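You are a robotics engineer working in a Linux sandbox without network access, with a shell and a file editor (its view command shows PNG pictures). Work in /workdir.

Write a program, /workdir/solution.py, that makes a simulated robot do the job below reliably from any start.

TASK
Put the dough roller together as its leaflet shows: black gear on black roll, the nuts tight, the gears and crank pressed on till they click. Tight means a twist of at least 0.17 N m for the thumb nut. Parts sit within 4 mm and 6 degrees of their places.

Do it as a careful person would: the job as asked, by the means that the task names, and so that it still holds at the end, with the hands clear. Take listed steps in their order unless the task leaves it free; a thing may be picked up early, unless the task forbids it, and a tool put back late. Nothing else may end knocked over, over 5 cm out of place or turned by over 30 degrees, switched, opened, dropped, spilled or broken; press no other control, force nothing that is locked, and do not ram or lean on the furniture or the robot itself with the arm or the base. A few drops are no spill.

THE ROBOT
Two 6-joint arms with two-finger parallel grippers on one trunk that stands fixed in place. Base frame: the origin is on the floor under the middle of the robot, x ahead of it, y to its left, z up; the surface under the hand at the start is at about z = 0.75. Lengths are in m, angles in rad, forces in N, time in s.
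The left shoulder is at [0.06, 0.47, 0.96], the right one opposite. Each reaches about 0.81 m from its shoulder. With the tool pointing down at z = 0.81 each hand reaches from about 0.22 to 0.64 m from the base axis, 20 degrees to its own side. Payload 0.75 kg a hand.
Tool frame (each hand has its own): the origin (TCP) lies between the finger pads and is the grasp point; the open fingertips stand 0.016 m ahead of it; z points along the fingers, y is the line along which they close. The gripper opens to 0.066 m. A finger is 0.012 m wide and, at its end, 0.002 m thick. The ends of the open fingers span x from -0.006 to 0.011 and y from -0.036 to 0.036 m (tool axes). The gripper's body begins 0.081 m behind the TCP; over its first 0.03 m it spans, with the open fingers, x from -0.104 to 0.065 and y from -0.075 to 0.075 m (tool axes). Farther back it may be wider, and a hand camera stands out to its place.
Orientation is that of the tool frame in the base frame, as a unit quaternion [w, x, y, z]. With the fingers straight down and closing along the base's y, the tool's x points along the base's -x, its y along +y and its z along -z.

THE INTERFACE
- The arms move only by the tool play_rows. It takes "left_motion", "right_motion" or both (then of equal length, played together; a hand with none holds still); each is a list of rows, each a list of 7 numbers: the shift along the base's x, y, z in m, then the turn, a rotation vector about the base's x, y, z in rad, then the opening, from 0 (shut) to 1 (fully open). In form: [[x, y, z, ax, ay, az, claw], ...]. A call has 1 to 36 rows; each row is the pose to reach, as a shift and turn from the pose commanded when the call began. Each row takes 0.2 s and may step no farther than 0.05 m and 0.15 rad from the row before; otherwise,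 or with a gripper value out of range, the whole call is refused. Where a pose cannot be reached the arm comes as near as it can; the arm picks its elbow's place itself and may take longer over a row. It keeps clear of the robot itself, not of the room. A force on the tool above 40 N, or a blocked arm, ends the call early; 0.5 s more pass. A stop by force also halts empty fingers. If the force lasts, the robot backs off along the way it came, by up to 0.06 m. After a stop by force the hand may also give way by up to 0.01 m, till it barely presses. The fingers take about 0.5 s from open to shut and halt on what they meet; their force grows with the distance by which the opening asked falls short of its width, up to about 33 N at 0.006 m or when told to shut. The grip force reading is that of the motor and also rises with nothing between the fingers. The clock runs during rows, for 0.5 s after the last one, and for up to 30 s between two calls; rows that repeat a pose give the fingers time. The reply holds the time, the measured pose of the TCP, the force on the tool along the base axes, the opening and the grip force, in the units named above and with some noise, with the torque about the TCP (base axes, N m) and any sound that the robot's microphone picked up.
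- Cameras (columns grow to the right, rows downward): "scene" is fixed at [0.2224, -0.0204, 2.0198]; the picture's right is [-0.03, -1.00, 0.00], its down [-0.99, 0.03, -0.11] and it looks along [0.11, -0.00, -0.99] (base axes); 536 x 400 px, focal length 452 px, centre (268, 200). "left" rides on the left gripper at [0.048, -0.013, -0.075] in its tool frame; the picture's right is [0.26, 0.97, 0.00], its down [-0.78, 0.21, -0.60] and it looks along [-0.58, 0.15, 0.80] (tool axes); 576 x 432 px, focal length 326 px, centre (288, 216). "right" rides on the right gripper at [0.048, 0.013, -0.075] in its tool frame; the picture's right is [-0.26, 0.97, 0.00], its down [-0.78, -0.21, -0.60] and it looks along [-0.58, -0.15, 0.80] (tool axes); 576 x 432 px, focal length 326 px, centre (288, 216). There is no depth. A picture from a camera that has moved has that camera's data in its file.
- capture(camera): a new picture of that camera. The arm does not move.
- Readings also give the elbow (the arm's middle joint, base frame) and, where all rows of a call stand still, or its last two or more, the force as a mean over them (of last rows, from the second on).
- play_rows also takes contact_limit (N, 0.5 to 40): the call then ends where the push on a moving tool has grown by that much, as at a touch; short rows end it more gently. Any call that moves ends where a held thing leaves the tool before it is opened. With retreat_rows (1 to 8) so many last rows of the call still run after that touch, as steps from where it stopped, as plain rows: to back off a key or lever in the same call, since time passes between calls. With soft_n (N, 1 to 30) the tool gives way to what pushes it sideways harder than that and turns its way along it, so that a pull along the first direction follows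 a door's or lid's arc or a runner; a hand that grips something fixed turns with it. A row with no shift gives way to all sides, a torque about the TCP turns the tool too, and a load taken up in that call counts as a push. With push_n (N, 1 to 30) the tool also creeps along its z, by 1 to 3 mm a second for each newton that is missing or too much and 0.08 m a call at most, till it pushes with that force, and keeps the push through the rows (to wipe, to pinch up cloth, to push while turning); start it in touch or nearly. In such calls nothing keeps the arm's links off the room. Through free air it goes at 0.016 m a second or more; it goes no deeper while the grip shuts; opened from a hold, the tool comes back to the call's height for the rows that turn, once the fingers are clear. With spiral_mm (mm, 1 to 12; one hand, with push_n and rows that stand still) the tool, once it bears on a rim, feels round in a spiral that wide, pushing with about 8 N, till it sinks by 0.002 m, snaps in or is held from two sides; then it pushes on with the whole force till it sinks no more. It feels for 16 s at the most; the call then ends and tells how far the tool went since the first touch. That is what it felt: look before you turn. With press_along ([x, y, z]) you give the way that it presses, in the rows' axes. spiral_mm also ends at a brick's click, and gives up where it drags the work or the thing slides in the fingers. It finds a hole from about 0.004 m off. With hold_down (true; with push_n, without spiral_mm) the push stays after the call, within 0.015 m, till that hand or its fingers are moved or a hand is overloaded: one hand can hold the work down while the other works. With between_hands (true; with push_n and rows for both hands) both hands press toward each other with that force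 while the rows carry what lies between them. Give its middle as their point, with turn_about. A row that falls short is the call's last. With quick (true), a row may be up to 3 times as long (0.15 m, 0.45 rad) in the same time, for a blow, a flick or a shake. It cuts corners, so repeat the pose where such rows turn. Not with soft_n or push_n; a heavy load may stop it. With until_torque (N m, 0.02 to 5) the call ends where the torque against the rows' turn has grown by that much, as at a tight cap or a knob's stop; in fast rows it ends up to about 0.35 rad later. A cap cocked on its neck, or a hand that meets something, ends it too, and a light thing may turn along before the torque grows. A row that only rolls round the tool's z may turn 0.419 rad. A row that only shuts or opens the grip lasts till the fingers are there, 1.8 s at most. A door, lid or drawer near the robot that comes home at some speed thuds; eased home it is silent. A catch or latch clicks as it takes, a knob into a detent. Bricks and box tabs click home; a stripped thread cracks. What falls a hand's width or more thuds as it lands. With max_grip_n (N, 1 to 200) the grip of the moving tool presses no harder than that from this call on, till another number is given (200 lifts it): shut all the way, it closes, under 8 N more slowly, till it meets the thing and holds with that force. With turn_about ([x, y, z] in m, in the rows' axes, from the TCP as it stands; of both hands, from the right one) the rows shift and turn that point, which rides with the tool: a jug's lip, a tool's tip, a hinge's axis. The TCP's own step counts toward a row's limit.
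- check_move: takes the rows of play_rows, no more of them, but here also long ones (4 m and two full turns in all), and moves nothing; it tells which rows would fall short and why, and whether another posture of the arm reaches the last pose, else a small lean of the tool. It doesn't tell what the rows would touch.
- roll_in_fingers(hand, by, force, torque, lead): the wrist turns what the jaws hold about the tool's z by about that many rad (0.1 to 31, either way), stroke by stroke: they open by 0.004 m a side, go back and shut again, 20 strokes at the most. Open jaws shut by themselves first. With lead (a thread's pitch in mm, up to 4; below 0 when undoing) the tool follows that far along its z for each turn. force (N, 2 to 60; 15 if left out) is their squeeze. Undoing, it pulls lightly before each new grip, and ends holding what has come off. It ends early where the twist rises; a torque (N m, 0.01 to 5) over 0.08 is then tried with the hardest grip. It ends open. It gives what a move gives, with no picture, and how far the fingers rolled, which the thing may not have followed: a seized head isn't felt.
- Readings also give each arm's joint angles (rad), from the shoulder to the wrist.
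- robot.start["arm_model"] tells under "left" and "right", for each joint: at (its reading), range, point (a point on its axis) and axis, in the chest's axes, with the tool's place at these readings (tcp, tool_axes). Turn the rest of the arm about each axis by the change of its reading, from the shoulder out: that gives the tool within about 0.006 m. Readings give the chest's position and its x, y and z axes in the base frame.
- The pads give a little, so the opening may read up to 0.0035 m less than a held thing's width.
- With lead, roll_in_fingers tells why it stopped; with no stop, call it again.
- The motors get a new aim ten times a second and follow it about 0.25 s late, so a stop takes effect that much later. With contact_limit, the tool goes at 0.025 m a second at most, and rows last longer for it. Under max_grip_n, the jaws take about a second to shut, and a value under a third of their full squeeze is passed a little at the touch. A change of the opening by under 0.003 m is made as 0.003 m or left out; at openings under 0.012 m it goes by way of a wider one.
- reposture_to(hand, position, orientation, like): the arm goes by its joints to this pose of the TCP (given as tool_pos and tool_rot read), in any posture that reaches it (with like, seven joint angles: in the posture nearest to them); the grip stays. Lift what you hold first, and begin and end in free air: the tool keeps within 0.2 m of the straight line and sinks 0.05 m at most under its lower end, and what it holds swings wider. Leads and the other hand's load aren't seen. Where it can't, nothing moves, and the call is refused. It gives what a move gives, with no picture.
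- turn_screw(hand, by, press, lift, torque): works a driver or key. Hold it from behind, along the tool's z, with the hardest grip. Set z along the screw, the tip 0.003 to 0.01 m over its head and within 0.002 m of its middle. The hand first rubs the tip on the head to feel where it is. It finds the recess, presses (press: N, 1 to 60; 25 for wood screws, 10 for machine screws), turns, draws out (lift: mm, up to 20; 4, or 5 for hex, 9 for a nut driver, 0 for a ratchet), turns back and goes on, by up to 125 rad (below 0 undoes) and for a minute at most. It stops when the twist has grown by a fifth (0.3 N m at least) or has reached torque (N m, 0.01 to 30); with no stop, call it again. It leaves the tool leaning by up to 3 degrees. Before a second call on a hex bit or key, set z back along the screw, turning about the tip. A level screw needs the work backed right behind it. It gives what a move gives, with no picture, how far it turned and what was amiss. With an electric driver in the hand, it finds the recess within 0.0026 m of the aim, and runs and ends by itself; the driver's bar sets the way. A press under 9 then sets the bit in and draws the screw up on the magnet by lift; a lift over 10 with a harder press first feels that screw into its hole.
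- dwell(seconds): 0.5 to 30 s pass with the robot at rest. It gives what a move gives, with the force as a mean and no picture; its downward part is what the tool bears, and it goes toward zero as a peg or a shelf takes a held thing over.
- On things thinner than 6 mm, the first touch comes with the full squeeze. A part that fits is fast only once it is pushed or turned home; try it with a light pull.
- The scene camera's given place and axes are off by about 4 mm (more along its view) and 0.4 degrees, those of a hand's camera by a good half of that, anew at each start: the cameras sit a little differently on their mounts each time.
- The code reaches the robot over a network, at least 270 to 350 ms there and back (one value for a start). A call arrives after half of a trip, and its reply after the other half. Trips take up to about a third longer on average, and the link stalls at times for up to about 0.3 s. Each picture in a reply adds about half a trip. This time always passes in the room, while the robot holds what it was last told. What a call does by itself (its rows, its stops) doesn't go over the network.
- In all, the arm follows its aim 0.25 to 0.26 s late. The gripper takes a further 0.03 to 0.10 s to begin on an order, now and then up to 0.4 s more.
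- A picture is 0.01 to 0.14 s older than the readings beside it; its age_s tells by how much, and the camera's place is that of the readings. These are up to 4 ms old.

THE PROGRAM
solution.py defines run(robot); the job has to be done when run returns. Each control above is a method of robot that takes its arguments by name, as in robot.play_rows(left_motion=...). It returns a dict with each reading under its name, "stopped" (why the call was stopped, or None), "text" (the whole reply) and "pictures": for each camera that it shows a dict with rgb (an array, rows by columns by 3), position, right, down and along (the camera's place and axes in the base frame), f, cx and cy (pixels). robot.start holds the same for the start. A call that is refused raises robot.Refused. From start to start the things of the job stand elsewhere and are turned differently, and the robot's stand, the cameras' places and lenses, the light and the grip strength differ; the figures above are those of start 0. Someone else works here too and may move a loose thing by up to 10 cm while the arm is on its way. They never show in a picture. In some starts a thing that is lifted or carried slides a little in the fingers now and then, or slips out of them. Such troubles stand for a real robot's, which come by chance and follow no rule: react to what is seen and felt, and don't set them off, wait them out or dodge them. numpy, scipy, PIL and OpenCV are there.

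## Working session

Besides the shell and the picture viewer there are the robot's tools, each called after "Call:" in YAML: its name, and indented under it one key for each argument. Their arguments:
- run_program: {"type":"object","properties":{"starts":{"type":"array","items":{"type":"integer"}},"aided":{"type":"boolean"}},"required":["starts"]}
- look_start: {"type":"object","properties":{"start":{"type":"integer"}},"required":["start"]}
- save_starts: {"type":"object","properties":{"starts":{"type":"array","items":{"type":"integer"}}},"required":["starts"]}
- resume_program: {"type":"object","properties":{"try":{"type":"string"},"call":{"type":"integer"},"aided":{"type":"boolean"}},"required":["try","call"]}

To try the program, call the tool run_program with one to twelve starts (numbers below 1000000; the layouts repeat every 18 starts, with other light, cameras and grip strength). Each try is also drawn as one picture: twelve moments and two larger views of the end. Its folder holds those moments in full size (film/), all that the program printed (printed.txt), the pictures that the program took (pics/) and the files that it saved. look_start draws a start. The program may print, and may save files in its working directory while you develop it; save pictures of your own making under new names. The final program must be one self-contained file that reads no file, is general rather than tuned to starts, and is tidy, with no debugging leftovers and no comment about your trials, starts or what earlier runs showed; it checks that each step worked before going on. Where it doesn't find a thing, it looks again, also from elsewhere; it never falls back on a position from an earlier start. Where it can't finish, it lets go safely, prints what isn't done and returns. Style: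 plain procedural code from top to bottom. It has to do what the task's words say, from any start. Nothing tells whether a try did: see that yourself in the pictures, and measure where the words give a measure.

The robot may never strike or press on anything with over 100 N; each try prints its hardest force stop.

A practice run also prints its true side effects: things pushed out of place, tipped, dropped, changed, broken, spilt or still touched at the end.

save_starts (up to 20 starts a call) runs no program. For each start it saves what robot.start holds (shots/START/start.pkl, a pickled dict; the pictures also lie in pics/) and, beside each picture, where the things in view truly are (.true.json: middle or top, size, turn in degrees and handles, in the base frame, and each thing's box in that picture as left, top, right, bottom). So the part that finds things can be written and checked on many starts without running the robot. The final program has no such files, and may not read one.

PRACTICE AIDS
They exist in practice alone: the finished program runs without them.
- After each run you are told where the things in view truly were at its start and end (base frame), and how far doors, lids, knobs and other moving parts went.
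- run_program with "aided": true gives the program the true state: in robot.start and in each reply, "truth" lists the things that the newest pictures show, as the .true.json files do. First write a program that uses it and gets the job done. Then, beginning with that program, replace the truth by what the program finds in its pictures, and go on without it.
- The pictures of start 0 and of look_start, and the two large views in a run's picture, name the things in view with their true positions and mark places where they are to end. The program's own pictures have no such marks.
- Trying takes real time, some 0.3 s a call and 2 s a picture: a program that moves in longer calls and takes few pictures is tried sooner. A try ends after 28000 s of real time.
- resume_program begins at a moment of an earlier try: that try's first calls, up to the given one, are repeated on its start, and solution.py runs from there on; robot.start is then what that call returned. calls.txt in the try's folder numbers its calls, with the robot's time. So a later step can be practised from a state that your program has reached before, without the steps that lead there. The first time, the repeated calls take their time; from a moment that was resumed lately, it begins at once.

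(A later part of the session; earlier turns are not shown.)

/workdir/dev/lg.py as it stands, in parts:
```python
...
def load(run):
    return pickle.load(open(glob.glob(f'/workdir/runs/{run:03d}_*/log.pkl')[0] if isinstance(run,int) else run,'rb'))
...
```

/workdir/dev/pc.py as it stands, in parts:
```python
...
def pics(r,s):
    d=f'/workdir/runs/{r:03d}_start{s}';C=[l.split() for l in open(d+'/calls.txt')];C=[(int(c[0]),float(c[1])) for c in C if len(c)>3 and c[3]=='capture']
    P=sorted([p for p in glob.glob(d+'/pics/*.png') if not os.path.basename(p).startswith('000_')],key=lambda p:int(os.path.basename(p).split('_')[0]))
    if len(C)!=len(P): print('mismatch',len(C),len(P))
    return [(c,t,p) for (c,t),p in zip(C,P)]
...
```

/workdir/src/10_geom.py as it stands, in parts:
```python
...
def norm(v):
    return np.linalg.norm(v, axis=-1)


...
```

Call:
run_program:
  starts: [2030,2031,2032,2033,2034,2035,2036,2037,2038,2039,2040,2042]

```text
start 2030: the program ran to its end; ended at 2725 s after 1257 calls; force stops 0; side effects: none; picture: runs/045_start2030/film.png
truly, at the start (base frame, m): roller frame middle [0.455, -0.066, 0.807], turned -95.0 degrees; flour catcher middle [0.476, -0.332, 0.767], turned -179.0 degrees; finger guard middle [0.561, 0.342, 0.756], turned 5.0 degrees; feed chute middle [0.649, 0.297, 0.775], turned -6.0 degrees; bearing block middle [0.663, -0.288, 0.763], turned 50.0 degrees; clamp bar middle [0.512, -0.231, 0.76], turned 86.0 degrees; bearing block middle [0.302, -0.158, 0.763], turned -132.0 degrees; clamp bar middle [0.375, -0.45, 0.768], turned -90.0 degrees; drive roll middle [0.322, 0.236, 0.779], turned -178.0 degrees; idler roll middle [0.384, 0.252, 0.779], turned -178.0 degrees; gear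 cover middle [0.398, -0.682, 0.806], turned 112.0 degrees; thumb nut middle [0.266, -0.555, 0.758], turned -65.0 degrees; thumb nut middle [0.276, -0.436, 0.76], turned -170.0 degrees; thumb nut middle [0.522, -0.67, 0.758], turned 167.0 degrees; thumb nut middle [0.343, -0.581, 0.766], turned -116.0 degrees; white roll gear middle [0.445, -0.51, 0.775], turned 180.0 degrees
truly, at the end (base frame, m): roller frame middle [0.392, -0.118, 0.807], turned -90.0 degrees; flour catcher middle [0.393, -0.119, 0.771], turned 90.0 degrees; finger guard middle [0.358, -0.118, 0.837], turned -90.0 degrees; feed chute middle [0.441, -0.117, 0.853], turned -90.0 degrees; bearing block middle [0.393, -0.188, 0.829], turned -90.0 degrees; clamp bar middle [0.393, -0.188, 0.852], turned 91.0 degrees; bearing block middle [0.391, -0.048, 0.829], turned -89.0 degrees; clamp bar middle [0.392, -0.048, 0.852], turned -90.0 degrees; drive roll middle [0.376, -0.142, 0.834], turned 1.0 degrees; idler roll middle [0.408, -0.128, 0.834], turned 1.0 degrees; gear cover middle [0.393, -0.216, 0.818], turned -90.0 degrees; thumb nut middle [0.436, -0.188, 0.858], turned 147.0 degrees; thumb nut middle [0.348, -0.188, 0.858], turned 162.0 degrees; thumb nut middle [0.347, -0.048, 0.858], turned 66.0 degrees; thumb nut middle [0.435, -0.048, 0.858], turned 97.0 degrees; white roll gear middle [0.377, -0.214, 0.834], turned 1.0 degrees
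The dough roller is put together.

start 2031: the program ran to its end; ended at 2479 s after 1130 calls; force stops 0; side effects: none; picture: runs/045_start2031/film.png
truly, at the start (base frame, m): roller frame middle [0.46, -0.084, 0.807], turned -89.0 degrees; flour catcher middle [0.582, -0.305, 0.767], turned 79.0 degrees; finger guard middle [0.507, 0.229, 0.788], turned -88.0 degrees; feed chute middle [0.668, 0.228, 0.769], turned -6.0 degrees; bearing block middle [0.641, -0.084, 0.763], turned 56.0 degrees; clamp bar middle [0.311, -0.641, 0.764], turned -149.0 degrees; bearing block middle [0.462, -0.66, 0.763], turned 164.0 degrees; clamp bar middle [0.372, -0.441, 0.768], turned -90.0 degrees; drive roll middle [0.334, 0.224, 0.779], turned -178.0 degrees; idler roll middle [0.396, 0.24, 0.779], turned -178.0 degrees; gear cover middle [0.565, -0.674, 0.806], turned 49.0 degrees; thumb nut middle [0.443, -0.279, 0.766], turned 177.0 degrees; thumb nut middle [0.347, -0.363, 0.766], turned -57.0 degrees; thumb nut middle [0.694, -0.407, 0.758], turned -94.0 degrees; thumb nut middle [0.446, -0.373, 0.766], turned -143.0 degrees; white roll gear middle [0.442, -0.501, 0.775], turned -180.0 degrees
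truly, at the end (base frame, m): roller frame middle [0.381, -0.106, 0.807], turned -89.0 degrees; flour catcher middle [0.383, -0.108, 0.771], turned -89.0 degrees; finger guard middle [0.347, -0.108, 0.838], turned -89.0 degrees; feed chute middle [0.43, -0.106, 0.853], turned -89.0 degrees; bearing block middle [0.381, -0.176, 0.829], turned 91.0 degrees; clamp bar middle [0.381, -0.036, 0.852], turned 91.0 degrees; bearing block middle [0.379, -0.036, 0.829], turned -89.0 degrees; clamp bar middle [0.383, -0.176, 0.852], turned -89.0 degrees; drive roll middle [0.365, -0.13, 0.834], turned 1.0 degrees; idler roll middle [0.396, -0.116, 0.834], turned 1.0 degrees; gear cover middle [0.383, -0.205, 0.818], turned -89.0 degrees; thumb nut middle [0.338, -0.177, 0.858], turned 24.0 degrees; thumb nut middle [0.336, -0.037, 0.858], turned -79.0 degrees; thumb nut middle [0.424, -0.036, 0.858], turned 37.0 degrees; thumb nut middle [0.426, -0.176, 0.858], turned 174.0 degrees; white roll gear middle [0.366, -0.202, 0.834], turned 1.0 degrees
The dough roller is put together.

start 2032: the program ran to its end; ended at 2620 s after 1246 calls; force stops 0; side effects: none; picture: runs/045_start2032/film.png
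truly, at the start (base frame, m): roller frame middle [0.475, 0.04, 0.807], turned -90.0 degrees; flour catcher middle [0.629, -0.086, 0.759], turned -168.0 degrees; finger guard middle [0.322, 0.106, 0.752], turned 157.0 degrees; feed chute middle [0.584, 0.409, 0.776], turned 65.0 degrees; bearing block middle [0.336, -0.106, 0.763], turned 122.0 degrees; clamp bar middle [0.375, -0.3, 0.768], turned -90.0 degrees; bearing block middle [0.455, -0.172, 0.771], turned 26.0 degrees; clamp bar middle [0.375, -0.35, 0.768], turned -90.0 degrees; drive roll middle [0.303, 0.315, 0.779], turned -180.0 degrees; idler roll middle [0.365, 0.33, 0.779], turned -180.0 degrees; gear cover middle [0.396, -0.556, 0.806], turned 125.0 degrees; thumb nut middle [0.302, -0.444, 0.766], turned 20.0 degrees; thumb nut middle [0.293, -0.261, 0.766], turned -29.0 degrees; thumb nut middle [0.287, -0.333, 0.766], turned 142.0 degrees; thumb nut middle [0.51, -0.58, 0.758], turned 48.0 degrees; white roll gear middle [0.445, -0.41, 0.775], turned -180.0 degrees
truly, at the end (base frame, m): roller frame middle [0.402, 0.01, 0.807], turned -90.0 degrees; flour catcher middle [0.401, 0.008, 0.771], turned 90.0 degrees; finger guard middle [0.369, 0.009, 0.837], turned -90.0 degrees; feed chute middle [0.451, 0.01, 0.853], turned -90.0 degrees; bearing block middle [0.403, -0.06, 0.829], turned -90.0 degrees; clamp bar middle [0.402, 0.079, 0.852], turned 90.0 degrees; bearing block middle [0.401, 0.08, 0.829], turned -89.0 degrees; clamp bar middle [0.403, -0.059, 0.852], turned 90.0 degrees; drive roll middle [0.386, -0.014, 0.834], turned 1.0 degrees; idler roll middle [0.418, 0.0, 0.834], turned 1.0 degrees; gear cover middle [0.403, -0.088, 0.818], turned -90.0 degrees; thumb nut middle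 [0.358, 0.08, 0.858], turned 39.0 degrees; thumb nut middle [0.358, -0.06, 0.858], turned 125.0 degrees; thumb nut middle [0.446, -0.06, 0.858], turned -92.0 degrees; thumb nut middle [0.446, 0.08, 0.858], turned 175.0 degrees; white roll gear middle [0.387, -0.086, 0.834], turned 1.0 degrees
The dough roller is put together.

start 2033: the program ran to its end; ended at 2867 s after 1333 calls; force stops 0; side effects: none; picture: runs/045_start2033/film.png
truly, at the start (base frame, m): roller frame middle [0.524, -0.055, 0.807], turned -90.0 degrees; flour catcher middle [0.676, -0.305, 0.766], turned 88.0 degrees; finger guard middle [0.356, -0.012, 0.752], turned 98.0 degrees; feed chute middle [0.618, -0.085, 0.771], turned 95.0 degrees; bearing block middle [0.474, -0.359, 0.771], turned 85.0 degrees; clamp bar middle [0.391, -0.58, 0.768], turned 125.0 degrees; bearing block middle [0.357, -0.161, 0.763], turned 138.0 degrees; clamp bar middle [0.425, -0.45, 0.768], turned -90.0 degrees; drive roll middle [0.387, 0.231, 0.779], turned -179.0 degrees; idler roll middle [0.448, 0.246, 0.779], turned -179.0 degrees; gear cover middle [0.732, -0.51, 0.766], turned -78.0 degrees; thumb nut middle [0.455, -0.284, 0.766], turned -45.0 degrees; thumb nut middle [0.543, -0.58, 0.766], turned -97.0 degrees; thumb nut middle [0.308, -0.391, 0.758], turned -51.0 degrees; thumb nut middle [0.467, -0.65, 0.758], turned 12.0 degrees; white roll gear middle [0.495, -0.51, 0.775], turned 180.0 degrees
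truly, at the end (base frame, m): roller frame middle [0.39, -0.032, 0.807], turned -86.0 degrees; flour catcher middle [0.393, -0.033, 0.771], turned 94.0 degrees; finger guard middle [0.357, -0.034, 0.838], turned -86.0 degrees; feed chute middle [0.439, -0.028, 0.853], turned -86.0 degrees; bearing block middle [0.385, 0.039, 0.829], turned -86.0 degrees; clamp bar middle [0.386, 0.039, 0.852], turned -86.0 degrees; bearing block middle [0.395, -0.101, 0.829], turned -86.0 degrees; clamp bar middle [0.396, -0.101, 0.852], turned 94.0 degrees; drive roll middle [0.376, -0.056, 0.834], turned 5.0 degrees; idler roll middle [0.407, -0.041, 0.834], turned -176.0 degrees; gear cover middle [0.397, -0.13, 0.818], turned -86.0 degrees; thumb nut middle [0.439, -0.098, 0.858], turned -107.0 degrees; thumb nut middle [0.342, 0.035, 0.858], turned -70.0 degrees; thumb nut middle [0.429, 0.041, 0.858], turned 22.0 degrees; thumb nut middle [0.351, -0.104, 0.858], turned -19.0 degrees; white roll gear middle [0.381, -0.128, 0.834], turned 4.0 degrees
The dough roller is put together.

start 2034: the program ran to its end; ended at 2837 s after 1330 calls; force stops 0; side effects: none; picture: runs/045_start2034/film.png
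truly, at the start (base frame, m): roller frame middle [0.452, 0.04, 0.807], turned -89.0 degrees; flour catcher middle [0.514, -0.195, 0.767], turned 61.0 degrees; finger guard middle [0.631, 0.026, 0.752], turned 146.0 degrees; feed chute middle [0.594, 0.238, 0.778], turned 112.0 degrees; bearing block middle [0.306, 0.051, 0.763], turned 67.0 degrees; clamp bar middle [0.325, -0.482, 0.768], turned 82.0 degrees; bearing block middle [0.375, -0.245, 0.771], turned -90.0 degrees; clamp bar middle [0.375, -0.35, 0.768], turned -90.0 degrees; drive roll middle [0.327, 0.353, 0.779], turned 175.0 degrees; idler roll middle [0.39, 0.361, 0.779], turned 175.0 degrees; gear cover middle [0.592, -0.579, 0.766], turned -127.0 degrees; thumb nut middle [0.664, -0.346, 0.758], turned -6.0 degrees; thumb nut middle [0.303, -0.224, 0.766], turned -46.0 degrees; thumb nut middle [0.307, -0.123, 0.758], turned 148.0 degrees; thumb nut middle [0.587, -0.4, 0.766], turned 174.0 degrees; white roll gear middle [0.445, -0.41, 0.775], turned -180.0 degrees
truly, at the end (base frame, m): roller frame middle [0.409, 0.007, 0.807], turned -92.0 degrees; flour catcher middle [0.411, 0.005, 0.771], turned 87.0 degrees; finger guard middle [0.376, 0.008, 0.837], turned -92.0 degrees; feed chute middle [0.458, 0.004, 0.853], turned -92.0 degrees; bearing block middle [0.412, 0.077, 0.829], turned -92.0 degrees; clamp bar middle [0.411, 0.077, 0.852], turned -93.0 degrees; bearing block middle [0.406, -0.062, 0.829], turned -92.0 degrees; clamp bar middle [0.405, -0.063, 0.852], turned 87.0 degrees; drive roll middle [0.392, -0.016, 0.834], turned -2.0 degrees; idler roll middle [0.424, -0.003, 0.834], turned -2.0 degrees; gear cover middle [0.405, -0.091, 0.818], turned -92.0 degrees; thumb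 nut middle [0.456, 0.075, 0.858], turned -50.0 degrees; thumb nut middle [0.368, 0.079, 0.858], turned 125.0 degrees; thumb nut middle [0.362, -0.061, 0.858], turned 171.0 degrees; thumb nut middle [0.45, -0.065, 0.858], turned -30.0 degrees; white roll gear middle [0.389, -0.088, 0.834], turned -2.0 degrees
Setback: the guard has turned too far in the fingers.
The dough roller is put together.

start 2035: the program ran to its end; ended at 2753 s after 1280 calls; force stops 0; side effects: none; picture: runs/045_start2035/film.png
truly, at the start (base frame, m): roller frame middle [0.577, 0.015, 0.807], turned -84.0 degrees; flour catcher middle [0.722, -0.203, 0.766], turned 77.0 degrees; finger guard middle [0.572, 0.438, 0.756], turned 15.0 degrees; feed chute middle [0.663, 0.42, 0.785], turned 119.0 degrees; bearing block middle [0.76, -0.348, 0.763], turned 41.0 degrees; clamp bar middle [0.644, -0.514, 0.766], turned -117.0 degrees; bearing block middle [0.544, -0.229, 0.771], turned -164.0 degrees; clamp bar middle [0.475, -0.35, 0.768], turned -90.0 degrees; drive roll middle [0.42, 0.324, 0.779], turned -177.0 degrees; idler roll middle [0.481, 0.341, 0.779], turned -177.0 degrees; gear cover middle [0.554, -0.582, 0.806], turned 93.0 degrees; thumb nut middle [0.439, -0.049, 0.758], turned 56.0 degrees; thumb nut middle [0.63, -0.401, 0.766], turned 94.0 degrees; thumb nut middle [0.388, -0.322, 0.766], turned 41.0 degrees; thumb nut middle [0.453, -0.387, 0.766], turned -83.0 degrees; white roll gear middle [0.545, -0.41, 0.775], turned 180.0 degrees
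truly, at the end (base frame, m): roller frame middle [0.412, -0.004, 0.807], turned -89.0 degrees; flour catcher middle [0.412, -0.004, 0.771], turned 91.0 degrees; finger guard middle [0.379, -0.005, 0.838], turned -89.0 degrees; feed chute middle [0.461, -0.003, 0.853], turned -89.0 degrees; bearing block middle [0.411, 0.066, 0.829], turned 91.0 degrees; clamp bar middle [0.414, -0.073, 0.852], turned -89.0 degrees; bearing block middle [0.413, -0.074, 0.829], turned 91.0 degrees; clamp bar middle [0.412, 0.067, 0.852], turned -89.0 degrees; drive roll middle [0.397, -0.028, 0.834], turned 1.0 degrees; idler roll middle [0.427, -0.014, 0.834], turned 1.0 degrees; gear cover middle [0.413, -0.102, 0.818], turned -89.0 degrees; thumb nut middle [0.369, -0.075, 0.858], turned 23.0 degrees; thumb nut middle [0.455, 0.067, 0.858], turned 73.0 degrees; thumb nut middle [0.367, 0.065, 0.858], turned 7.0 degrees; thumb nut middle [0.457, -0.073, 0.858], turned 125.0 degrees; black roll gear middle [0.429, -0.1, 0.834], turned -179.0 degrees
Setback: the bar is not where it was.
The dough roller is put together.

start 2036: the program ran to its end; ended at 3830 s after 1793 calls; force stops 0; side effects: none; picture: runs/045_start2036/film.png
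truly, at the start (base frame, m): roller frame middle [0.462, 0.05, 0.807], turned -88.0 degrees; flour catcher middle [0.623, -0.127, 0.764], turned -14.0 degrees; finger guard middle [0.671, 0.253, 0.752], turned -99.0 degrees; feed chute middle [0.563, 0.331, 0.803], turned -87.0 degrees; bearing block middle [0.303, -0.22, 0.771], turned -153.0 degrees; clamp bar middle [0.399, -0.25, 0.768], turned -73.0 degrees; bearing block middle [0.304, -0.066, 0.763], turned -55.0 degrees; clamp bar middle [0.373, -0.356, 0.768], turned -90.0 degrees; drive roll middle [0.315, 0.316, 0.779], turned -176.0 degrees; idler roll middle [0.376, 0.334, 0.779], turned -176.0 degrees; gear cover middle [0.293, -0.457, 0.814], turned 155.0 degrees; thumb nut middle [0.466, -0.372, 0.766], turned 117.0 degrees; thumb nut middle [0.403, -0.546, 0.758], turned -1.0 degrees; thumb nut middle [0.663, -0.441, 0.758], turned -162.0 degrees; thumb nut middle [0.407, -0.133, 0.758], turned -23.0 degrees; white roll gear middle [0.444, -0.415, 0.775], turned -180.0 degrees
truly, at the end (base frame, m): roller frame middle [0.399, 0.01, 0.807], turned -91.0 degrees; flour catcher middle [0.401, 0.008, 0.771], turned -91.0 degrees; finger guard middle [0.366, 0.01, 0.838], turned -91.0 degrees; feed chute middle [0.448, 0.008, 0.853], turned -91.0 degrees; bearing block middle [0.4, 0.08, 0.829], turned 89.0 degrees; clamp bar middle [0.402, 0.08, 0.852], turned -91.0 degrees; bearing block middle [0.398, -0.06, 0.829], turned 89.0 degrees; clamp bar middle [0.398, -0.06, 0.852], turned 89.0 degrees; drive roll middle [0.383, -0.013, 0.834], turned -1.0 degrees; idler roll middle [0.415, 0.0, 0.834], turned -1.0 degrees; gear cover middle [0.397, -0.088, 0.818], turned -91.0 degrees; thumb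 nut middle [0.357, 0.081, 0.858], turned 116.0 degrees; thumb nut middle [0.442, -0.061, 0.858], turned -146.0 degrees; thumb nut middle [0.445, 0.079, 0.858], turned -139.0 degrees; thumb nut middle [0.354, -0.059, 0.858], turned -67.0 degrees; white roll gear middle [0.382, -0.085, 0.834], turned 179.0 degrees
Setback: stopped: stopped in row 5 (left hand): the held thing left the tool; the commanded pose is now the measured one.
Setback: the fingers missed the guard.
The dough roller is put together.

start 2037: the program ran to its end; ended at 3393 s after 1468 calls; force stops 0; side effects: none; picture: runs/045_start2037/film.png
truly, at the start (base frame, m): roller frame middle [0.525, 0.04, 0.807], turned -90.0 degrees; flour catcher middle [0.627, -0.169, 0.767], turned -67.0 degrees; finger guard middle [0.526, 0.197, 0.762], turned -169.0 degrees; feed chute middle [0.386, 0.169, 0.781], turned -13.0 degrees; bearing block middle [0.369, -0.018, 0.763], turned 92.0 degrees; clamp bar middle [0.385, -0.156, 0.768], turned 78.0 degrees; bearing block middle [0.693, -0.333, 0.769], turned -24.0 degrees; clamp bar middle [0.442, -0.326, 0.768], turned -87.0 degrees; drive roll middle [0.368, 0.317, 0.779], turned 180.0 degrees; idler roll middle [0.43, 0.33, 0.779], turned 180.0 degrees; gear cover middle [0.589, -0.437, 0.814], turned 172.0 degrees; thumb nut middle [0.353, -0.08, 0.758], turned -33.0 degrees; thumb nut middle [0.545, -0.284, 0.766], turned 141.0 degrees; thumb nut middle [0.505, -0.115, 0.762], turned -11.0 degrees; thumb nut middle [0.679, -0.481, 0.762], turned 4.0 degrees; white roll gear middle [0.515, -0.382, 0.775], turned -177.0 degrees
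truly, at the end (base frame, m): roller frame middle [0.399, 0.008, 0.807], turned -90.0 degrees; flour catcher middle [0.399, 0.006, 0.771], turned -90.0 degrees; finger guard middle [0.365, 0.008, 0.838], turned -90.0 degrees; feed chute middle [0.447, 0.007, 0.853], turned -91.0 degrees; bearing block middle [0.398, -0.061, 0.829], turned -90.0 degrees; clamp bar middle [0.4, 0.079, 0.852], turned -90.0 degrees; bearing block middle [0.399, 0.078, 0.829], turned -90.0 degrees; clamp bar middle [0.399, -0.062, 0.852], turned 90.0 degrees; drive roll middle [0.383, -0.015, 0.834], turned 0.0 degrees; idler roll middle [0.414, -0.002, 0.834], turned 0.0 degrees; gear cover middle [0.398, -0.09, 0.818], turned -91.0 degrees; thumb nut middle [0.354, -0.062, 0.858], turned 126.0 degrees; thumb nut middle [0.442, -0.062, 0.858], turned 168.0 degrees; thumb nut middle [0.355, 0.078, 0.858], turned -102.0 degrees; thumb nut middle [0.443, 0.078, 0.858], turned 56.0 degrees; white roll gear middle [0.382, -0.087, 0.834], turned 1.0 degrees
Setback: the fingers missed the guard.
The dough roller is put together.

start 2038: the program ran to its end; ended at 2859 s after 1312 calls; force stops 0; side effects: none; picture: runs/045_start2038/film.png
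truly, at the start (base frame, m): roller frame middle [0.467, -0.006, 0.807], turned -85.0 degrees; flour catcher middle [0.518, -0.23, 0.767], turned -166.0 degrees; finger guard middle [0.31, -0.059, 0.752], turned 117.0 degrees; feed chute middle [0.607, 0.282, 0.774], turned 127.0 degrees; bearing block middle [0.35, -0.205, 0.77], turned -16.0 degrees; clamp bar middle [0.309, -0.516, 0.768], turned -108.0 degrees; bearing block middle [0.734, -0.387, 0.763], turned 29.0 degrees; clamp bar middle [0.375, -0.4, 0.768], turned -90.0 degrees; drive roll middle [0.303, 0.274, 0.779], turned -180.0 degrees; idler roll middle [0.365, 0.289, 0.779], turned -180.0 degrees; gear cover middle [0.685, -0.594, 0.806], turned -176.0 degrees; thumb nut middle [0.516, -0.458, 0.766], turned -58.0 degrees; thumb nut middle [0.393, -0.609, 0.758], turned 147.0 degrees; thumb nut middle [0.293, -0.257, 0.766], turned -89.0 degrees; thumb nut middle [0.28, -0.645, 0.758], turned -167.0 degrees; white roll gear middle [0.445, -0.46, 0.775], turned 180.0 degrees
truly, at the end (base frame, m): roller frame middle [0.401, -0.002, 0.807], turned -91.0 degrees; flour catcher middle [0.403, -0.002, 0.771], turned -92.0 degrees; finger guard middle [0.368, -0.001, 0.837], turned -91.0 degrees; feed chute middle [0.45, -0.003, 0.853], turned -91.0 degrees; bearing block middle [0.4, -0.072, 0.829], turned -91.0 degrees; clamp bar middle [0.403, 0.068, 0.852], turned 89.0 degrees; bearing block middle [0.402, 0.068, 0.829], turned 89.0 degrees; clamp bar middle [0.401, -0.071, 0.852], turned 89.0 degrees; drive roll middle [0.384, -0.025, 0.834], turned -1.0 degrees; idler roll middle [0.417, -0.012, 0.834], turned -1.0 degrees; gear cover middle [0.4, -0.1, 0.818], turned -91.0 degrees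; thumb nut middle [0.356, -0.071, 0.858], turned 157.0 degrees; thumb nut middle [0.444, -0.073, 0.858], turned -81.0 degrees; thumb nut middle [0.359, 0.069, 0.858], turned 12.0 degrees; thumb nut middle [0.447, 0.067, 0.858], turned -88.0 degrees; white roll gear middle [0.383, -0.097, 0.834], turned -1.0 degrees
The dough roller is put together.

start 2039: the program ran to its end; ended at 2965 s after 1356 calls; force stops 0; side effects: none; picture: runs/045_start2039/film.png
truly, at the start (base frame, m): roller frame middle [0.522, -0.029, 0.807], turned -84.0 degrees; flour catcher middle [0.722, -0.234, 0.764], turned -175.0 degrees; finger guard middle [0.602, 0.378, 0.756], turned -3.0 degrees; feed chute middle [0.67, 0.274, 0.769], turned -60.0 degrees; bearing block middle [0.36, 0.015, 0.763], turned -136.0 degrees; clamp bar middle [0.323, -0.565, 0.76], turned -6.0 degrees; bearing block middle [0.566, -0.516, 0.771], turned 176.0 degrees; clamp bar middle [0.452, -0.371, 0.768], turned -91.0 degrees; drive roll middle [0.368, 0.274, 0.779], turned -179.0 degrees; idler roll middle [0.43, 0.289, 0.779], turned -179.0 degrees; gear cover middle [0.491, -0.608, 0.806], turned 89.0 degrees; thumb nut middle [0.432, -0.326, 0.766], turned 14.0 degrees; thumb nut middle [0.356, -0.274, 0.762], turned -123.0 degrees; thumb nut middle [0.565, -0.448, 0.766], turned -154.0 degrees; thumb nut middle [0.417, -0.566, 0.758], turned 39.0 degrees; white roll gear middle [0.521, -0.432, 0.775], turned 179.0 degrees
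truly, at the end (base frame, m): roller frame middle [0.409, -0.008, 0.807], turned -89.0 degrees; flour catcher middle [0.409, -0.01, 0.771], turned 91.0 degrees; finger guard middle [0.375, -0.009, 0.838], turned -89.0 degrees; feed chute middle [0.457, -0.007, 0.853], turned -89.0 degrees; bearing block middle [0.408, 0.063, 0.829], turned 91.0 degrees; clamp bar middle [0.409, 0.063, 0.852], turned 90.0 degrees; bearing block middle [0.41, -0.077, 0.829], turned 91.0 degrees; clamp bar middle [0.41, -0.077, 0.852], turned 91.0 degrees; drive roll middle [0.393, -0.031, 0.834], turned -179.0 degrees; idler roll middle [0.425, -0.017, 0.834], turned 1.0 degrees; gear cover middle [0.41, -0.106, 0.818], turned -90.0 degrees; thumb nut middle [0.365, -0.078, 0.858], turned 37.0 degrees; thumb nut middle [0.364, 0.062, 0.858], turned -24.0 degrees; thumb nut middle [0.453, -0.077, 0.858], turned -156.0 degrees; thumb nut middle [0.452, 0.063, 0.858], turned 139.0 degrees; white roll gear middle [0.394, -0.103, 0.834], turned -179.0 degrees
Setback: the fingers missed the chute.
The dough roller is put together.

start 2040: the program ran to its end; ended at 3441 s after 1523 calls; force stops 0; side effects: none; picture: runs/045_start2040/film.png
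truly, at the start (base frame, m): roller frame middle [0.51, 0.052, 0.807], turned -89.0 degrees; flour catcher middle [0.564, -0.214, 0.767], turned -11.0 degrees; finger guard middle [0.508, 0.416, 0.772], turned 155.0 degrees; feed chute middle [0.724, 0.278, 0.765], turned -178.0 degrees; bearing block middle [0.359, -0.096, 0.763], turned 68.0 degrees; clamp bar middle [0.6, -0.577, 0.76], turned -48.0 degrees; bearing block middle [0.342, -0.26, 0.771], turned 123.0 degrees; clamp bar middle [0.425, -0.35, 0.768], turned -90.0 degrees; drive roll middle [0.377, 0.331, 0.779], turned -176.0 degrees; idler roll middle [0.438, 0.349, 0.779], turned -176.0 degrees; gear cover middle [0.569, -0.453, 0.814], turned -5.0 degrees; thumb nut middle [0.53, -0.337, 0.766], turned -137.0 degrees; thumb nut middle [0.379, -0.575, 0.758], turned 39.0 degrees; thumb nut middle [0.409, -0.162, 0.766], turned 140.0 degrees; thumb nut middle [0.358, -0.42, 0.766], turned -98.0 degrees; white roll gear middle [0.495, -0.41, 0.775], turned -180.0 degrees
truly, at the end (base frame, m): roller frame middle [0.407, 0.013, 0.807], turned -90.0 degrees; flour catcher middle [0.407, 0.011, 0.771], turned -90.0 degrees; finger guard middle [0.373, 0.012, 0.837], turned -90.0 degrees; feed chute middle [0.455, 0.012, 0.853], turned -90.0 degrees; bearing block middle [0.406, -0.057, 0.829], turned -90.0 degrees; clamp bar middle [0.406, 0.082, 0.852], turned 90.0 degrees; bearing block middle [0.406, 0.083, 0.829], turned -90.0 degrees; clamp bar middle [0.406, -0.058, 0.852], turned 90.0 degrees; drive roll middle [0.39, -0.011, 0.834], turned 0.0 degrees; idler roll middle [0.422, 0.003, 0.834], turned 0.0 degrees; gear cover middle [0.406, -0.085, 0.818], turned -90.0 degrees; thumb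 nut middle [0.45, -0.058, 0.858], turned 110.0 degrees; thumb nut middle [0.451, 0.082, 0.858], turned -76.0 degrees; thumb nut middle [0.362, -0.057, 0.858], turned 37.0 degrees; thumb nut middle [0.363, 0.083, 0.858], turned 60.0 degrees; hand crank middle [0.393, -0.129, 0.808], turned 0.0 degrees
Setback: stopped: stopped in row 7 (right hand): the held thing left the tool; the commanded pose is now the measured one.
Setback: stopped: stopped in row 16 (right hand): the held thing left the tool; the commanded pose is now the measured one.
The dough roller is put together.

start 2042: the program ran to its end; ended at 2822 s after 1288 calls; force stops 0; side effects: none; picture: runs/045_start2042/film.png
truly, at the start (base frame, m): roller frame middle [0.458, 0.047, 0.807], turned -90.0 degrees; flour catcher middle [0.608, -0.197, 0.767], turned 73.0 degrees; finger guard middle [0.494, 0.331, 0.788], turned -86.0 degrees; feed chute middle [0.581, 0.172, 0.769], turned 107.0 degrees; bearing block middle [0.679, -0.317, 0.763], turned 41.0 degrees; clamp bar middle [0.252, -0.258, 0.758], turned 172.0 degrees; bearing block middle [0.33, 0.008, 0.763], turned -171.0 degrees; clamp bar middle [0.375, -0.35, 0.768], turned -90.0 degrees; drive roll middle [0.321, 0.319, 0.779], turned -176.0 degrees; idler roll middle [0.382, 0.337, 0.779], turned -176.0 degrees; gear cover middle [0.717, -0.414, 0.806], turned -101.0 degrees; thumb nut middle [0.591, -0.533, 0.758], turned -52.0 degrees; thumb nut middle [0.392, -0.292, 0.766], turned 111.0 degrees; thumb nut middle [0.446, -0.222, 0.766], turned -157.0 degrees; thumb nut middle [0.302, -0.538, 0.758], turned -98.0 degrees; white roll gear middle [0.445, -0.41, 0.775], turned 180.0 degrees
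truly, at the end (base frame, m): roller frame middle [0.397, 0.025, 0.807], turned -91.0 degrees; flour catcher middle [0.397, 0.023, 0.771], turned 89.0 degrees; finger guard middle [0.364, 0.026, 0.838], turned -91.0 degrees; feed chute middle [0.446, 0.024, 0.853], turned -91.0 degrees; bearing block middle [0.398, 0.095, 0.829], turned 89.0 degrees; clamp bar middle [0.4, 0.095, 0.852], turned -91.0 degrees; bearing block middle [0.396, -0.044, 0.829], turned -91.0 degrees; clamp bar middle [0.397, -0.044, 0.852], turned -91.0 degrees; drive roll middle [0.381, 0.002, 0.834], turned -1.0 degrees; idler roll middle [0.413, 0.014, 0.834], turned -1.0 degrees; gear cover middle [0.395, -0.073, 0.818], turned -91.0 degrees; thumb nut middle [0.44, -0.045, 0.858], turned -155.0 degrees; thumb nut middle [0.355, 0.096, 0.858], turned -115.0 degrees; thumb nut middle [0.352, -0.044, 0.858], turned 40.0 degrees; thumb nut middle [0.443, 0.095, 0.858], turned 99.0 degrees; white roll gear middle [0.38, -0.07, 0.834], turned -1.0 degrees
Setback: out of reach.
Setback: the guard has turned too far in the fingers.
The dough roller is put together.
```

```bash
cd /workdir; ls runs/045_start2030/film; python3 - <<'E'
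from PIL import Image, ImageDraw
import glob
fs=sorted(glob.glob('/workdir/runs/045_start*/film.png'))
print(Image.open(fs[0]).size)
E
```

```text
00_0s.png
01_62s.png
02_126s.png
03_267s.png
04_418s.png
05_648s.png
06_945s.png
07_1165s.png
08_1437s.png
09_1869s.png
10_2305s.png
11_2725s.png
(1280, 1000)
```

View /workdir/runs/045_start2036/film.png

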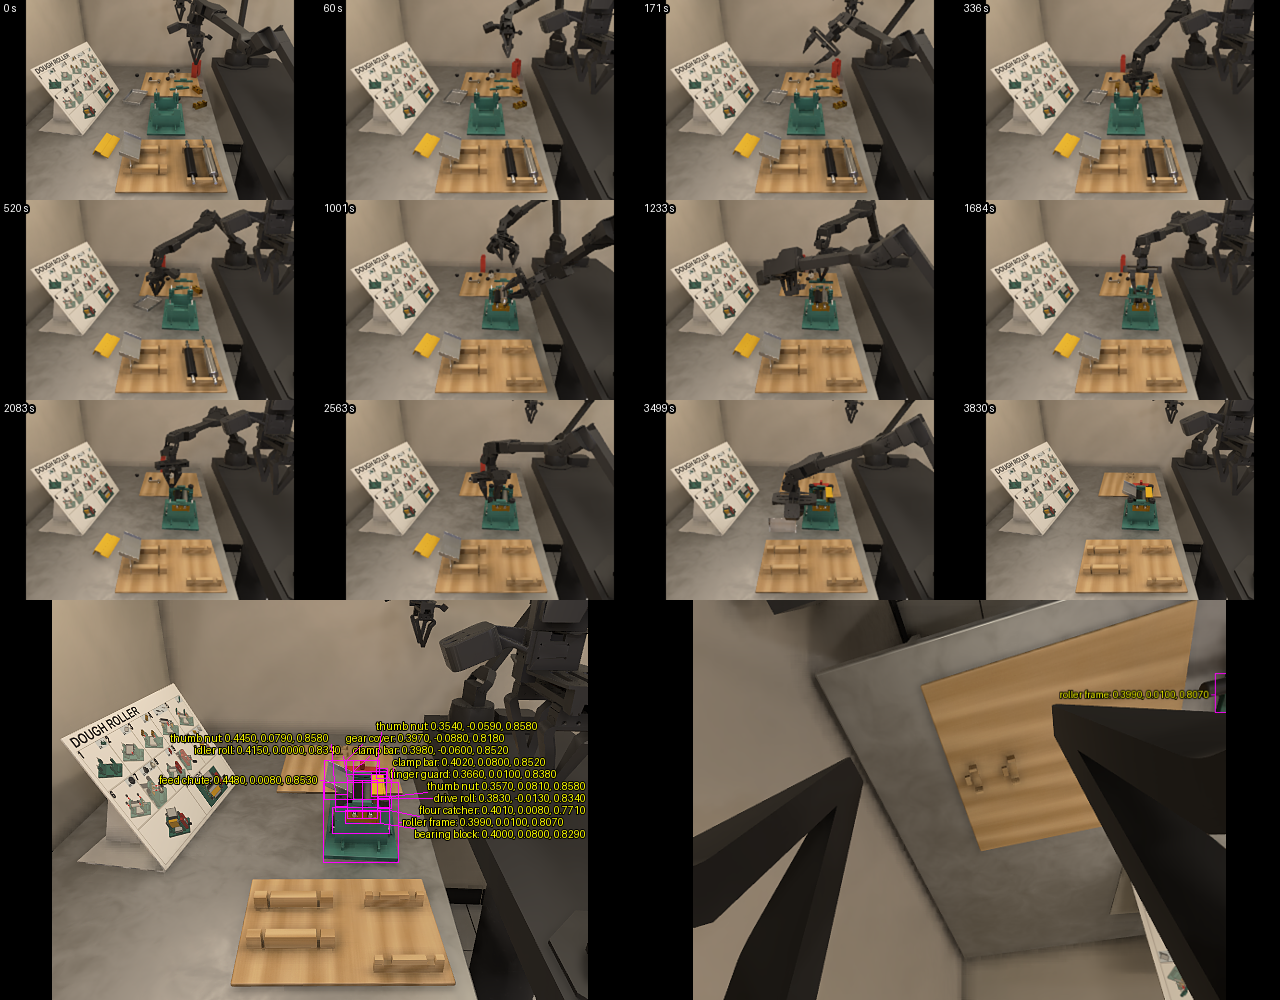

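```bash
cd /workdir; cat dev/pc.py | head -20; cat > dev/v45.py <<'E'
import sys,json,cv2,numpy as np
sys.path.insert(0,'dev')
from pc import pics
F={2030:(.392,-.118,-90),2031:(.381,-.106,-89),2032:(.402,.01,-90),2033:(.39,-.032,-86),2034:(.409,.007,-92),2035:(.412,-.004,-89),2036:(.399,.01,-91),2037:(.399,.008,-90),2038:(.401,-.002,-91),2039:(.409,-.008,-89),2040:(.407,.013,-90),2042:(.397,.025,-91)}
def W(f,p):
    a=np.radians(f[2]);return np.array([f[0]+np.cos(a)*p[0]-np.sin(a)*p[1],f[1]+np.sin(a)*p[0]+np.cos(a)*p[1],.75+p[2]])
def proj(j,P):
    d=P-np.array(j['position']);z=d@j['along'];return np.array([j['cx']+j['f']*d@j['right']/z,j['cy']+j['f']*d@j['down']/z]),z,d
def crop(p,j,P,half,label):
    uv,z,d=proj(j,P);r=half*j['f']/z;im=cv2.imread(p);s=130/r
    o=cv2.warpAffine(im,np.array([[s,0,130-uv[0]*s],[0,s,130-uv[1]*s]]),(260,260));cv2.putText(o,label,(2,12),0,.45,(0,255,255),1);return o
tiles=[]
for s,f in F.items():
    PP=[(c,p,json.load(open(p[:-3]+'json'))) for c,t,p in pics(45,s) if 'scene' not in p]
    G=W(f,(.096,0,.084));C=W(f,(.14,-.0155,.06));top=W(f,(.098,0,.11))
    best=None;cover_call=None
    def red(p,uv):
        b=cv2.imread(p)[max(int(uv[1])-6,0):int(uv[1])+6,max(int(uv[0])-6,0):int(uv[0])+6].reshape(-1,3).mean(0);return b
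    cands=[]
    for c,p,j in PP[len(PP)//2:]:
        uv,z,d=proj(j,W(f,(.094,-.0155,.095)))
        if z>0.05 and 40<uv[0]<536 and 20<uv[1]<400 and d[1]>-0.03:
            b=red(p,uv)
            if b.min()>150 and np.ptp(b)<45: cands.append((c,p,j))
    g=cands[-1] if cands else None
    cr=[]
    for c,p,j in PP:
        uv,z,d=proj(j,C)
        if g and c>g[0]+25 and z>0.05 and 30<uv[0]<546 and 15<uv[1]<260 and d[1]>-0.09: cr.append((c,p,j))
    tiles.append(crop(g[1],g[2],G,.06,f'{s} c{g[0]}') if g else np.zeros((260,260,3),np.uint8))
    tiles.append(crop(cr[-1][1],cr[-1][2],C,.08,f'{s} c{cr[-1][0]}/{PP[-1][0]}') if cr else np.zeros((260,260,3),np.uint8))
cv2.imwrite('/tmp/v.png',np.vstack([np.hstack(tiles[k:k+6]) for k in range(0,24,6)]))
E
python3 dev/v45.py
```

```text
# pc.py RUN START call0 call1 [every] [cols] [width]: contact sheet of the program's pictures
import sys,glob,json,cv2,numpy as np,os
def pics(r,s):
    d=f'/workdir/runs/{r:03d}_start{s}';C=[l.split() for l in open(d+'/calls.txt')];C=[(int(c[0]),float(c[1])) for c in C if len(c)>3 and c[3]=='capture']
    P=sorted([p for p in glob.glob(d+'/pics/*.png') if not os.path.basename(p).startswith('000_')],key=lambda p:int(os.path.basename(p).split('_')[0]))
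    if len(C)!=len(P): print('mismatch',len(C),len(P))
    return [(c,t,p) for (c,t),p in zip(C,P)]
if __name__=='__main__':
    a=list(map(int,sys.argv[1:]))+[1,5,280][len(sys.argv)-5:];ims=[]
    for c,t,p in [x for x in pics(a[0],a[1]) if a[2]<=x[0]<=a[3]][::a[4]]:
        im=cv2.resize(cv2.imread(p),(a[6],a[6]*3//4),interpolation=cv2.INTER_AREA);im=(255*(im/255)**0.75).astype(np.uint8)
        cv2.putText(im,f"{c} {t:.0f}s {os.path.basename(p).split('_')[1][0]}",(2,12),0,0.42,(0,255,255),1,cv2.LINE_AA);ims.append(im)
    ims+=[ims[0]*0]*(-len(ims)%a[5]);cv2.imwrite('/tmp/pc.png',np.vstack([np.hstack(ims[i:i+a[5]]) for i in range(0,len(ims),a[5])]));print(len(ims))
```

View /tmp/v.png

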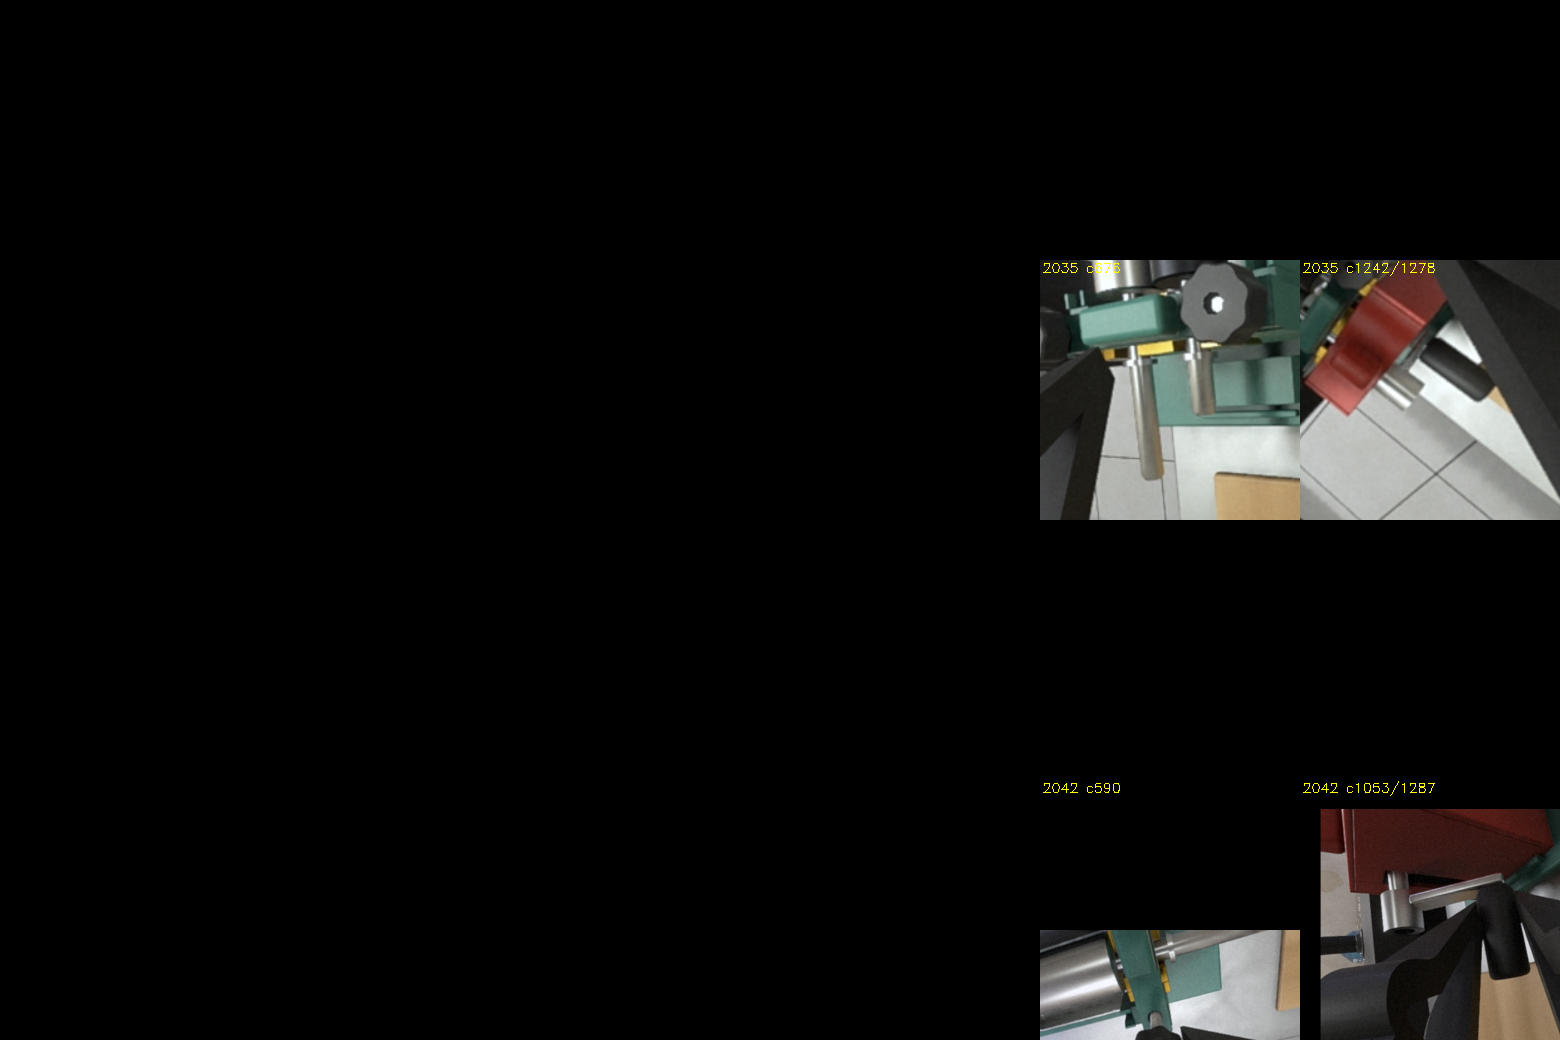

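```bash
cd /workdir; python3 - <<'E'
src=open('dev/v45.py').read().split('tiles=[]')[0]
src+='''
tiles=[]
for s,f in F.items():
    PP=[(c,p,json.load(open(p[:-3]+'json'))) for c,t,p in pics(45,s) if 'scene' not in p]
    dw=[int(l.split()[0]) for l in open(f'runs/045_start{s}/calls.txt') if 'dwell' in l]
    C=W(f,(.135,-.0155,.07));cr=[]
    for c,p,j in PP:
        uv,z,d=proj(j,C)
        if c>dw[-1] and z>0.05 and 20<uv[0]<556 and 10<uv[1]<420:
            free=(uv[1]<150)+0.6*(190<uv[0]<390)
            cr.append((free+d[1]/np.linalg.norm(d)*1.5-np.linalg.norm(d),c,p,j))
    cr.sort(key=lambda x:-x[0])
    print(s,dw,len(cr),PP[-1][0], 'pics within 8 calls after dwell', [c for c,p,j in PP if dw[-1]<c<=dw[-1]+1])
    for k in range(2): tiles.append(crop(cr[k][2],cr[k][3],C,.08,f'{s} c{cr[k][1]}/{PP[-1][0]}') if len(cr)>k else np.zeros((260,260,3),np.uint8))
im=np.vstack([np.hstack(tiles[k:k+6]) for k in range(0,24,6)])
cv2.imwrite('/tmp/v.png',(255*(im/255)**.8).astype(np.uint8))
'''
open('dev/v45.py','w').write(src)
E
python3 dev/v45.py
```

```text
2030 [1068] 13 1254 pics within 8 calls after dwell []
2031 [1026] 10 1128 pics within 8 calls after dwell []
2032 [1128] 6 1243 pics within 8 calls after dwell []
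2033 [1152] 8 1332 pics within 8 calls after dwell []
2034 [1123] 18 1329 pics within 8 calls after dwell []
2035 [1161] 20 1278 pics within 8 calls after dwell []
2036 [1512] 15 1792 pics within 8 calls after dwell []
2037 [1358] 19 1466 pics within 8 calls after dwell []
2038 [1209] 15 1310 pics within 8 calls after dwell []
2039 [1174] 26 1355 pics within 8 calls after dwell []
2040 [1334] 15 1522 pics within 8 calls after dwell []
2042 [1073] 36 1287 pics within 8 calls after dwell []
```

View /tmp/v.png

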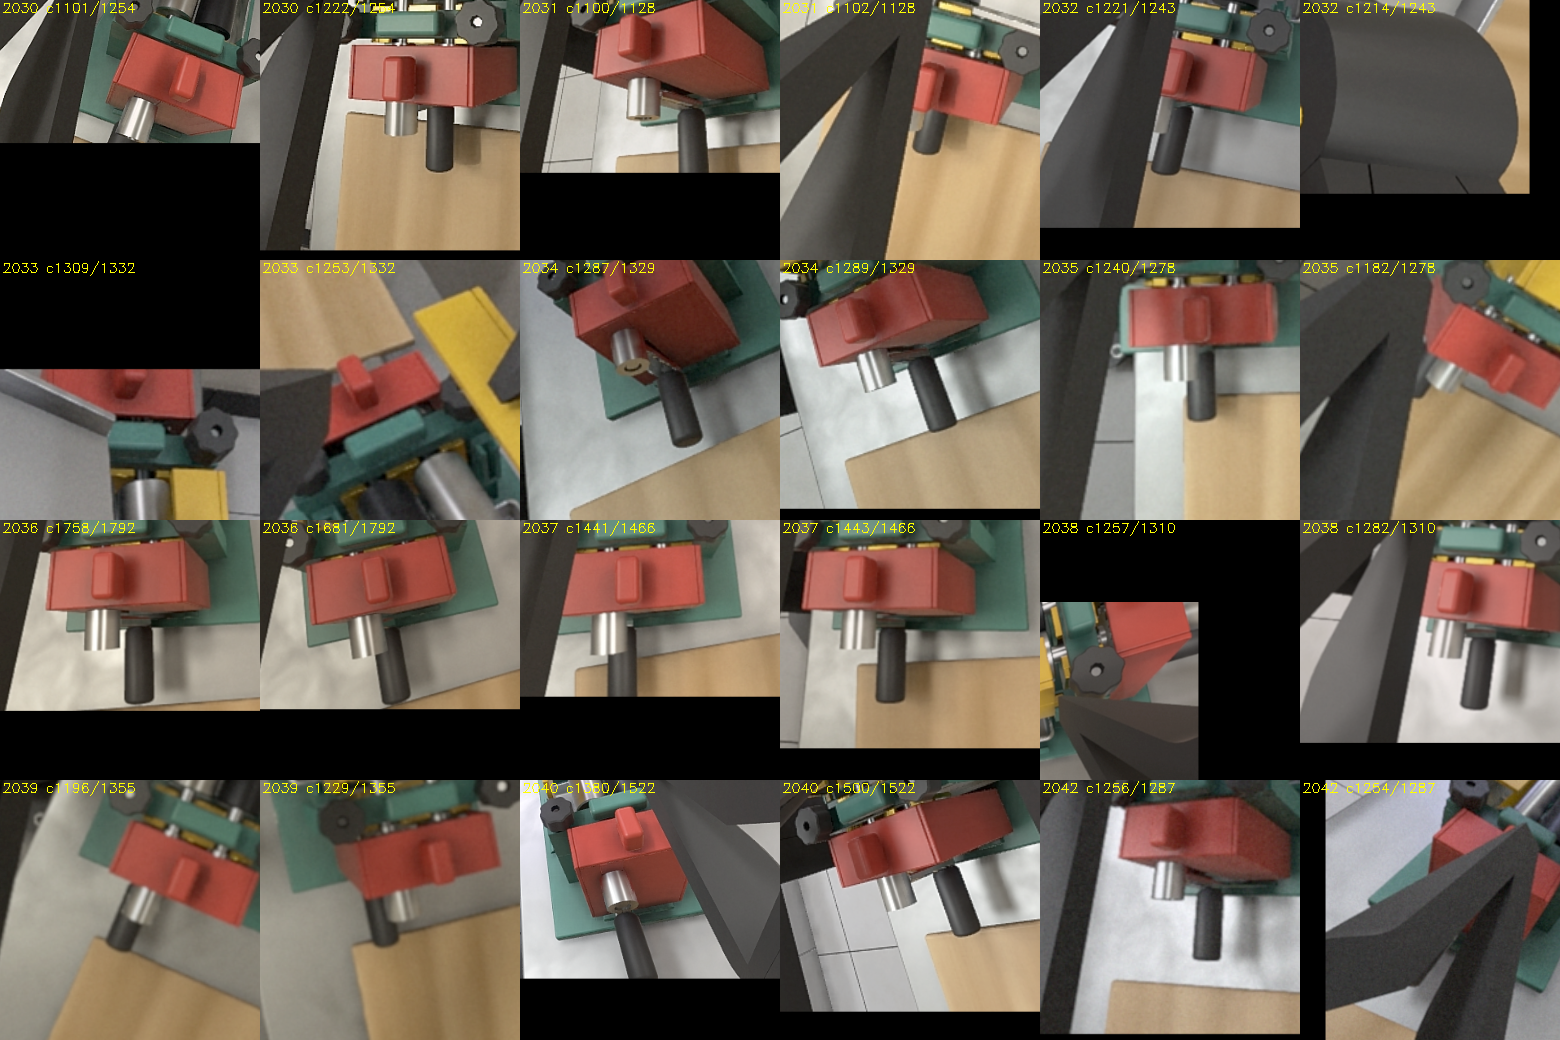

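```bash
cd /workdir; python3 - <<'E'
src=open('dev/v45.py').read().split('tiles=[]')[0]
src+='''
tiles=[]
def colour(p,j,P):
    uv,z,d=proj(j,P)
    if not(z>0.05 and 8<uv[0]<568 and 8<uv[1]<424): return None
    return cv2.imread(p)[int(uv[1])-3:int(uv[1])+4,int(uv[0])-3:int(uv[0])+4].reshape(-1,3).mean(0)
for s,f in F.items():
    PP=[(c,p,json.load(open(p[:-3]+'json'))) for c,t,p in pics(45,s) if 'scene' not in p]
    dw=[int(l.split()[0]) for l in open(f'runs/045_start{s}/calls.txt') if 'dwell' in l][-1]
    G=W(f,(.097,0,.084));cr=[]
    for c,p,j in PP:
        if dw-330<c<dw-40:
            a,b=colour(p,j,W(f,(.095,-.0155,.098))),colour(p,j,W(f,(.095,.0155,.098)))
            if a is not None and b is not None and a[2]<1.4*a[1] and b[2]<1.4*b[1]: cr.append((c,p,j))
    for k in (-1,-2): tiles.append(crop(cr[k][1],cr[k][2],G,.055,f'{s} c{cr[k][0]}') if len(cr)>=-k else np.zeros((260,260,3),np.uint8))
f=F[2033];C=W(f,(.135,-.0155,.07));ex=[]
for c,t,p in pics(45,2033):
    j=json.load(open(p[:-3]+'json'));uv,z,d=proj(j,C)
    if c>1152 and z>0.05 and 0<uv[0]<576 and 0<uv[1]<432 and c not in (1309,1253): ex.append(crop(p,j,C,.08,f'2033 c{c}'))
tiles+=(ex+[np.zeros((260,260,3),np.uint8)]*6)[:6]
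im=np.vstack([np.hstack(tiles[k:k+6]) for k in range(0,30,6)])
cv2.imwrite('/tmp/v.png',(255*(im/255)**.7).astype(np.uint8))
'''
open('dev/v46.py','w').write(src)
E
python3 dev/v46.py
```

```text
(no output)
```

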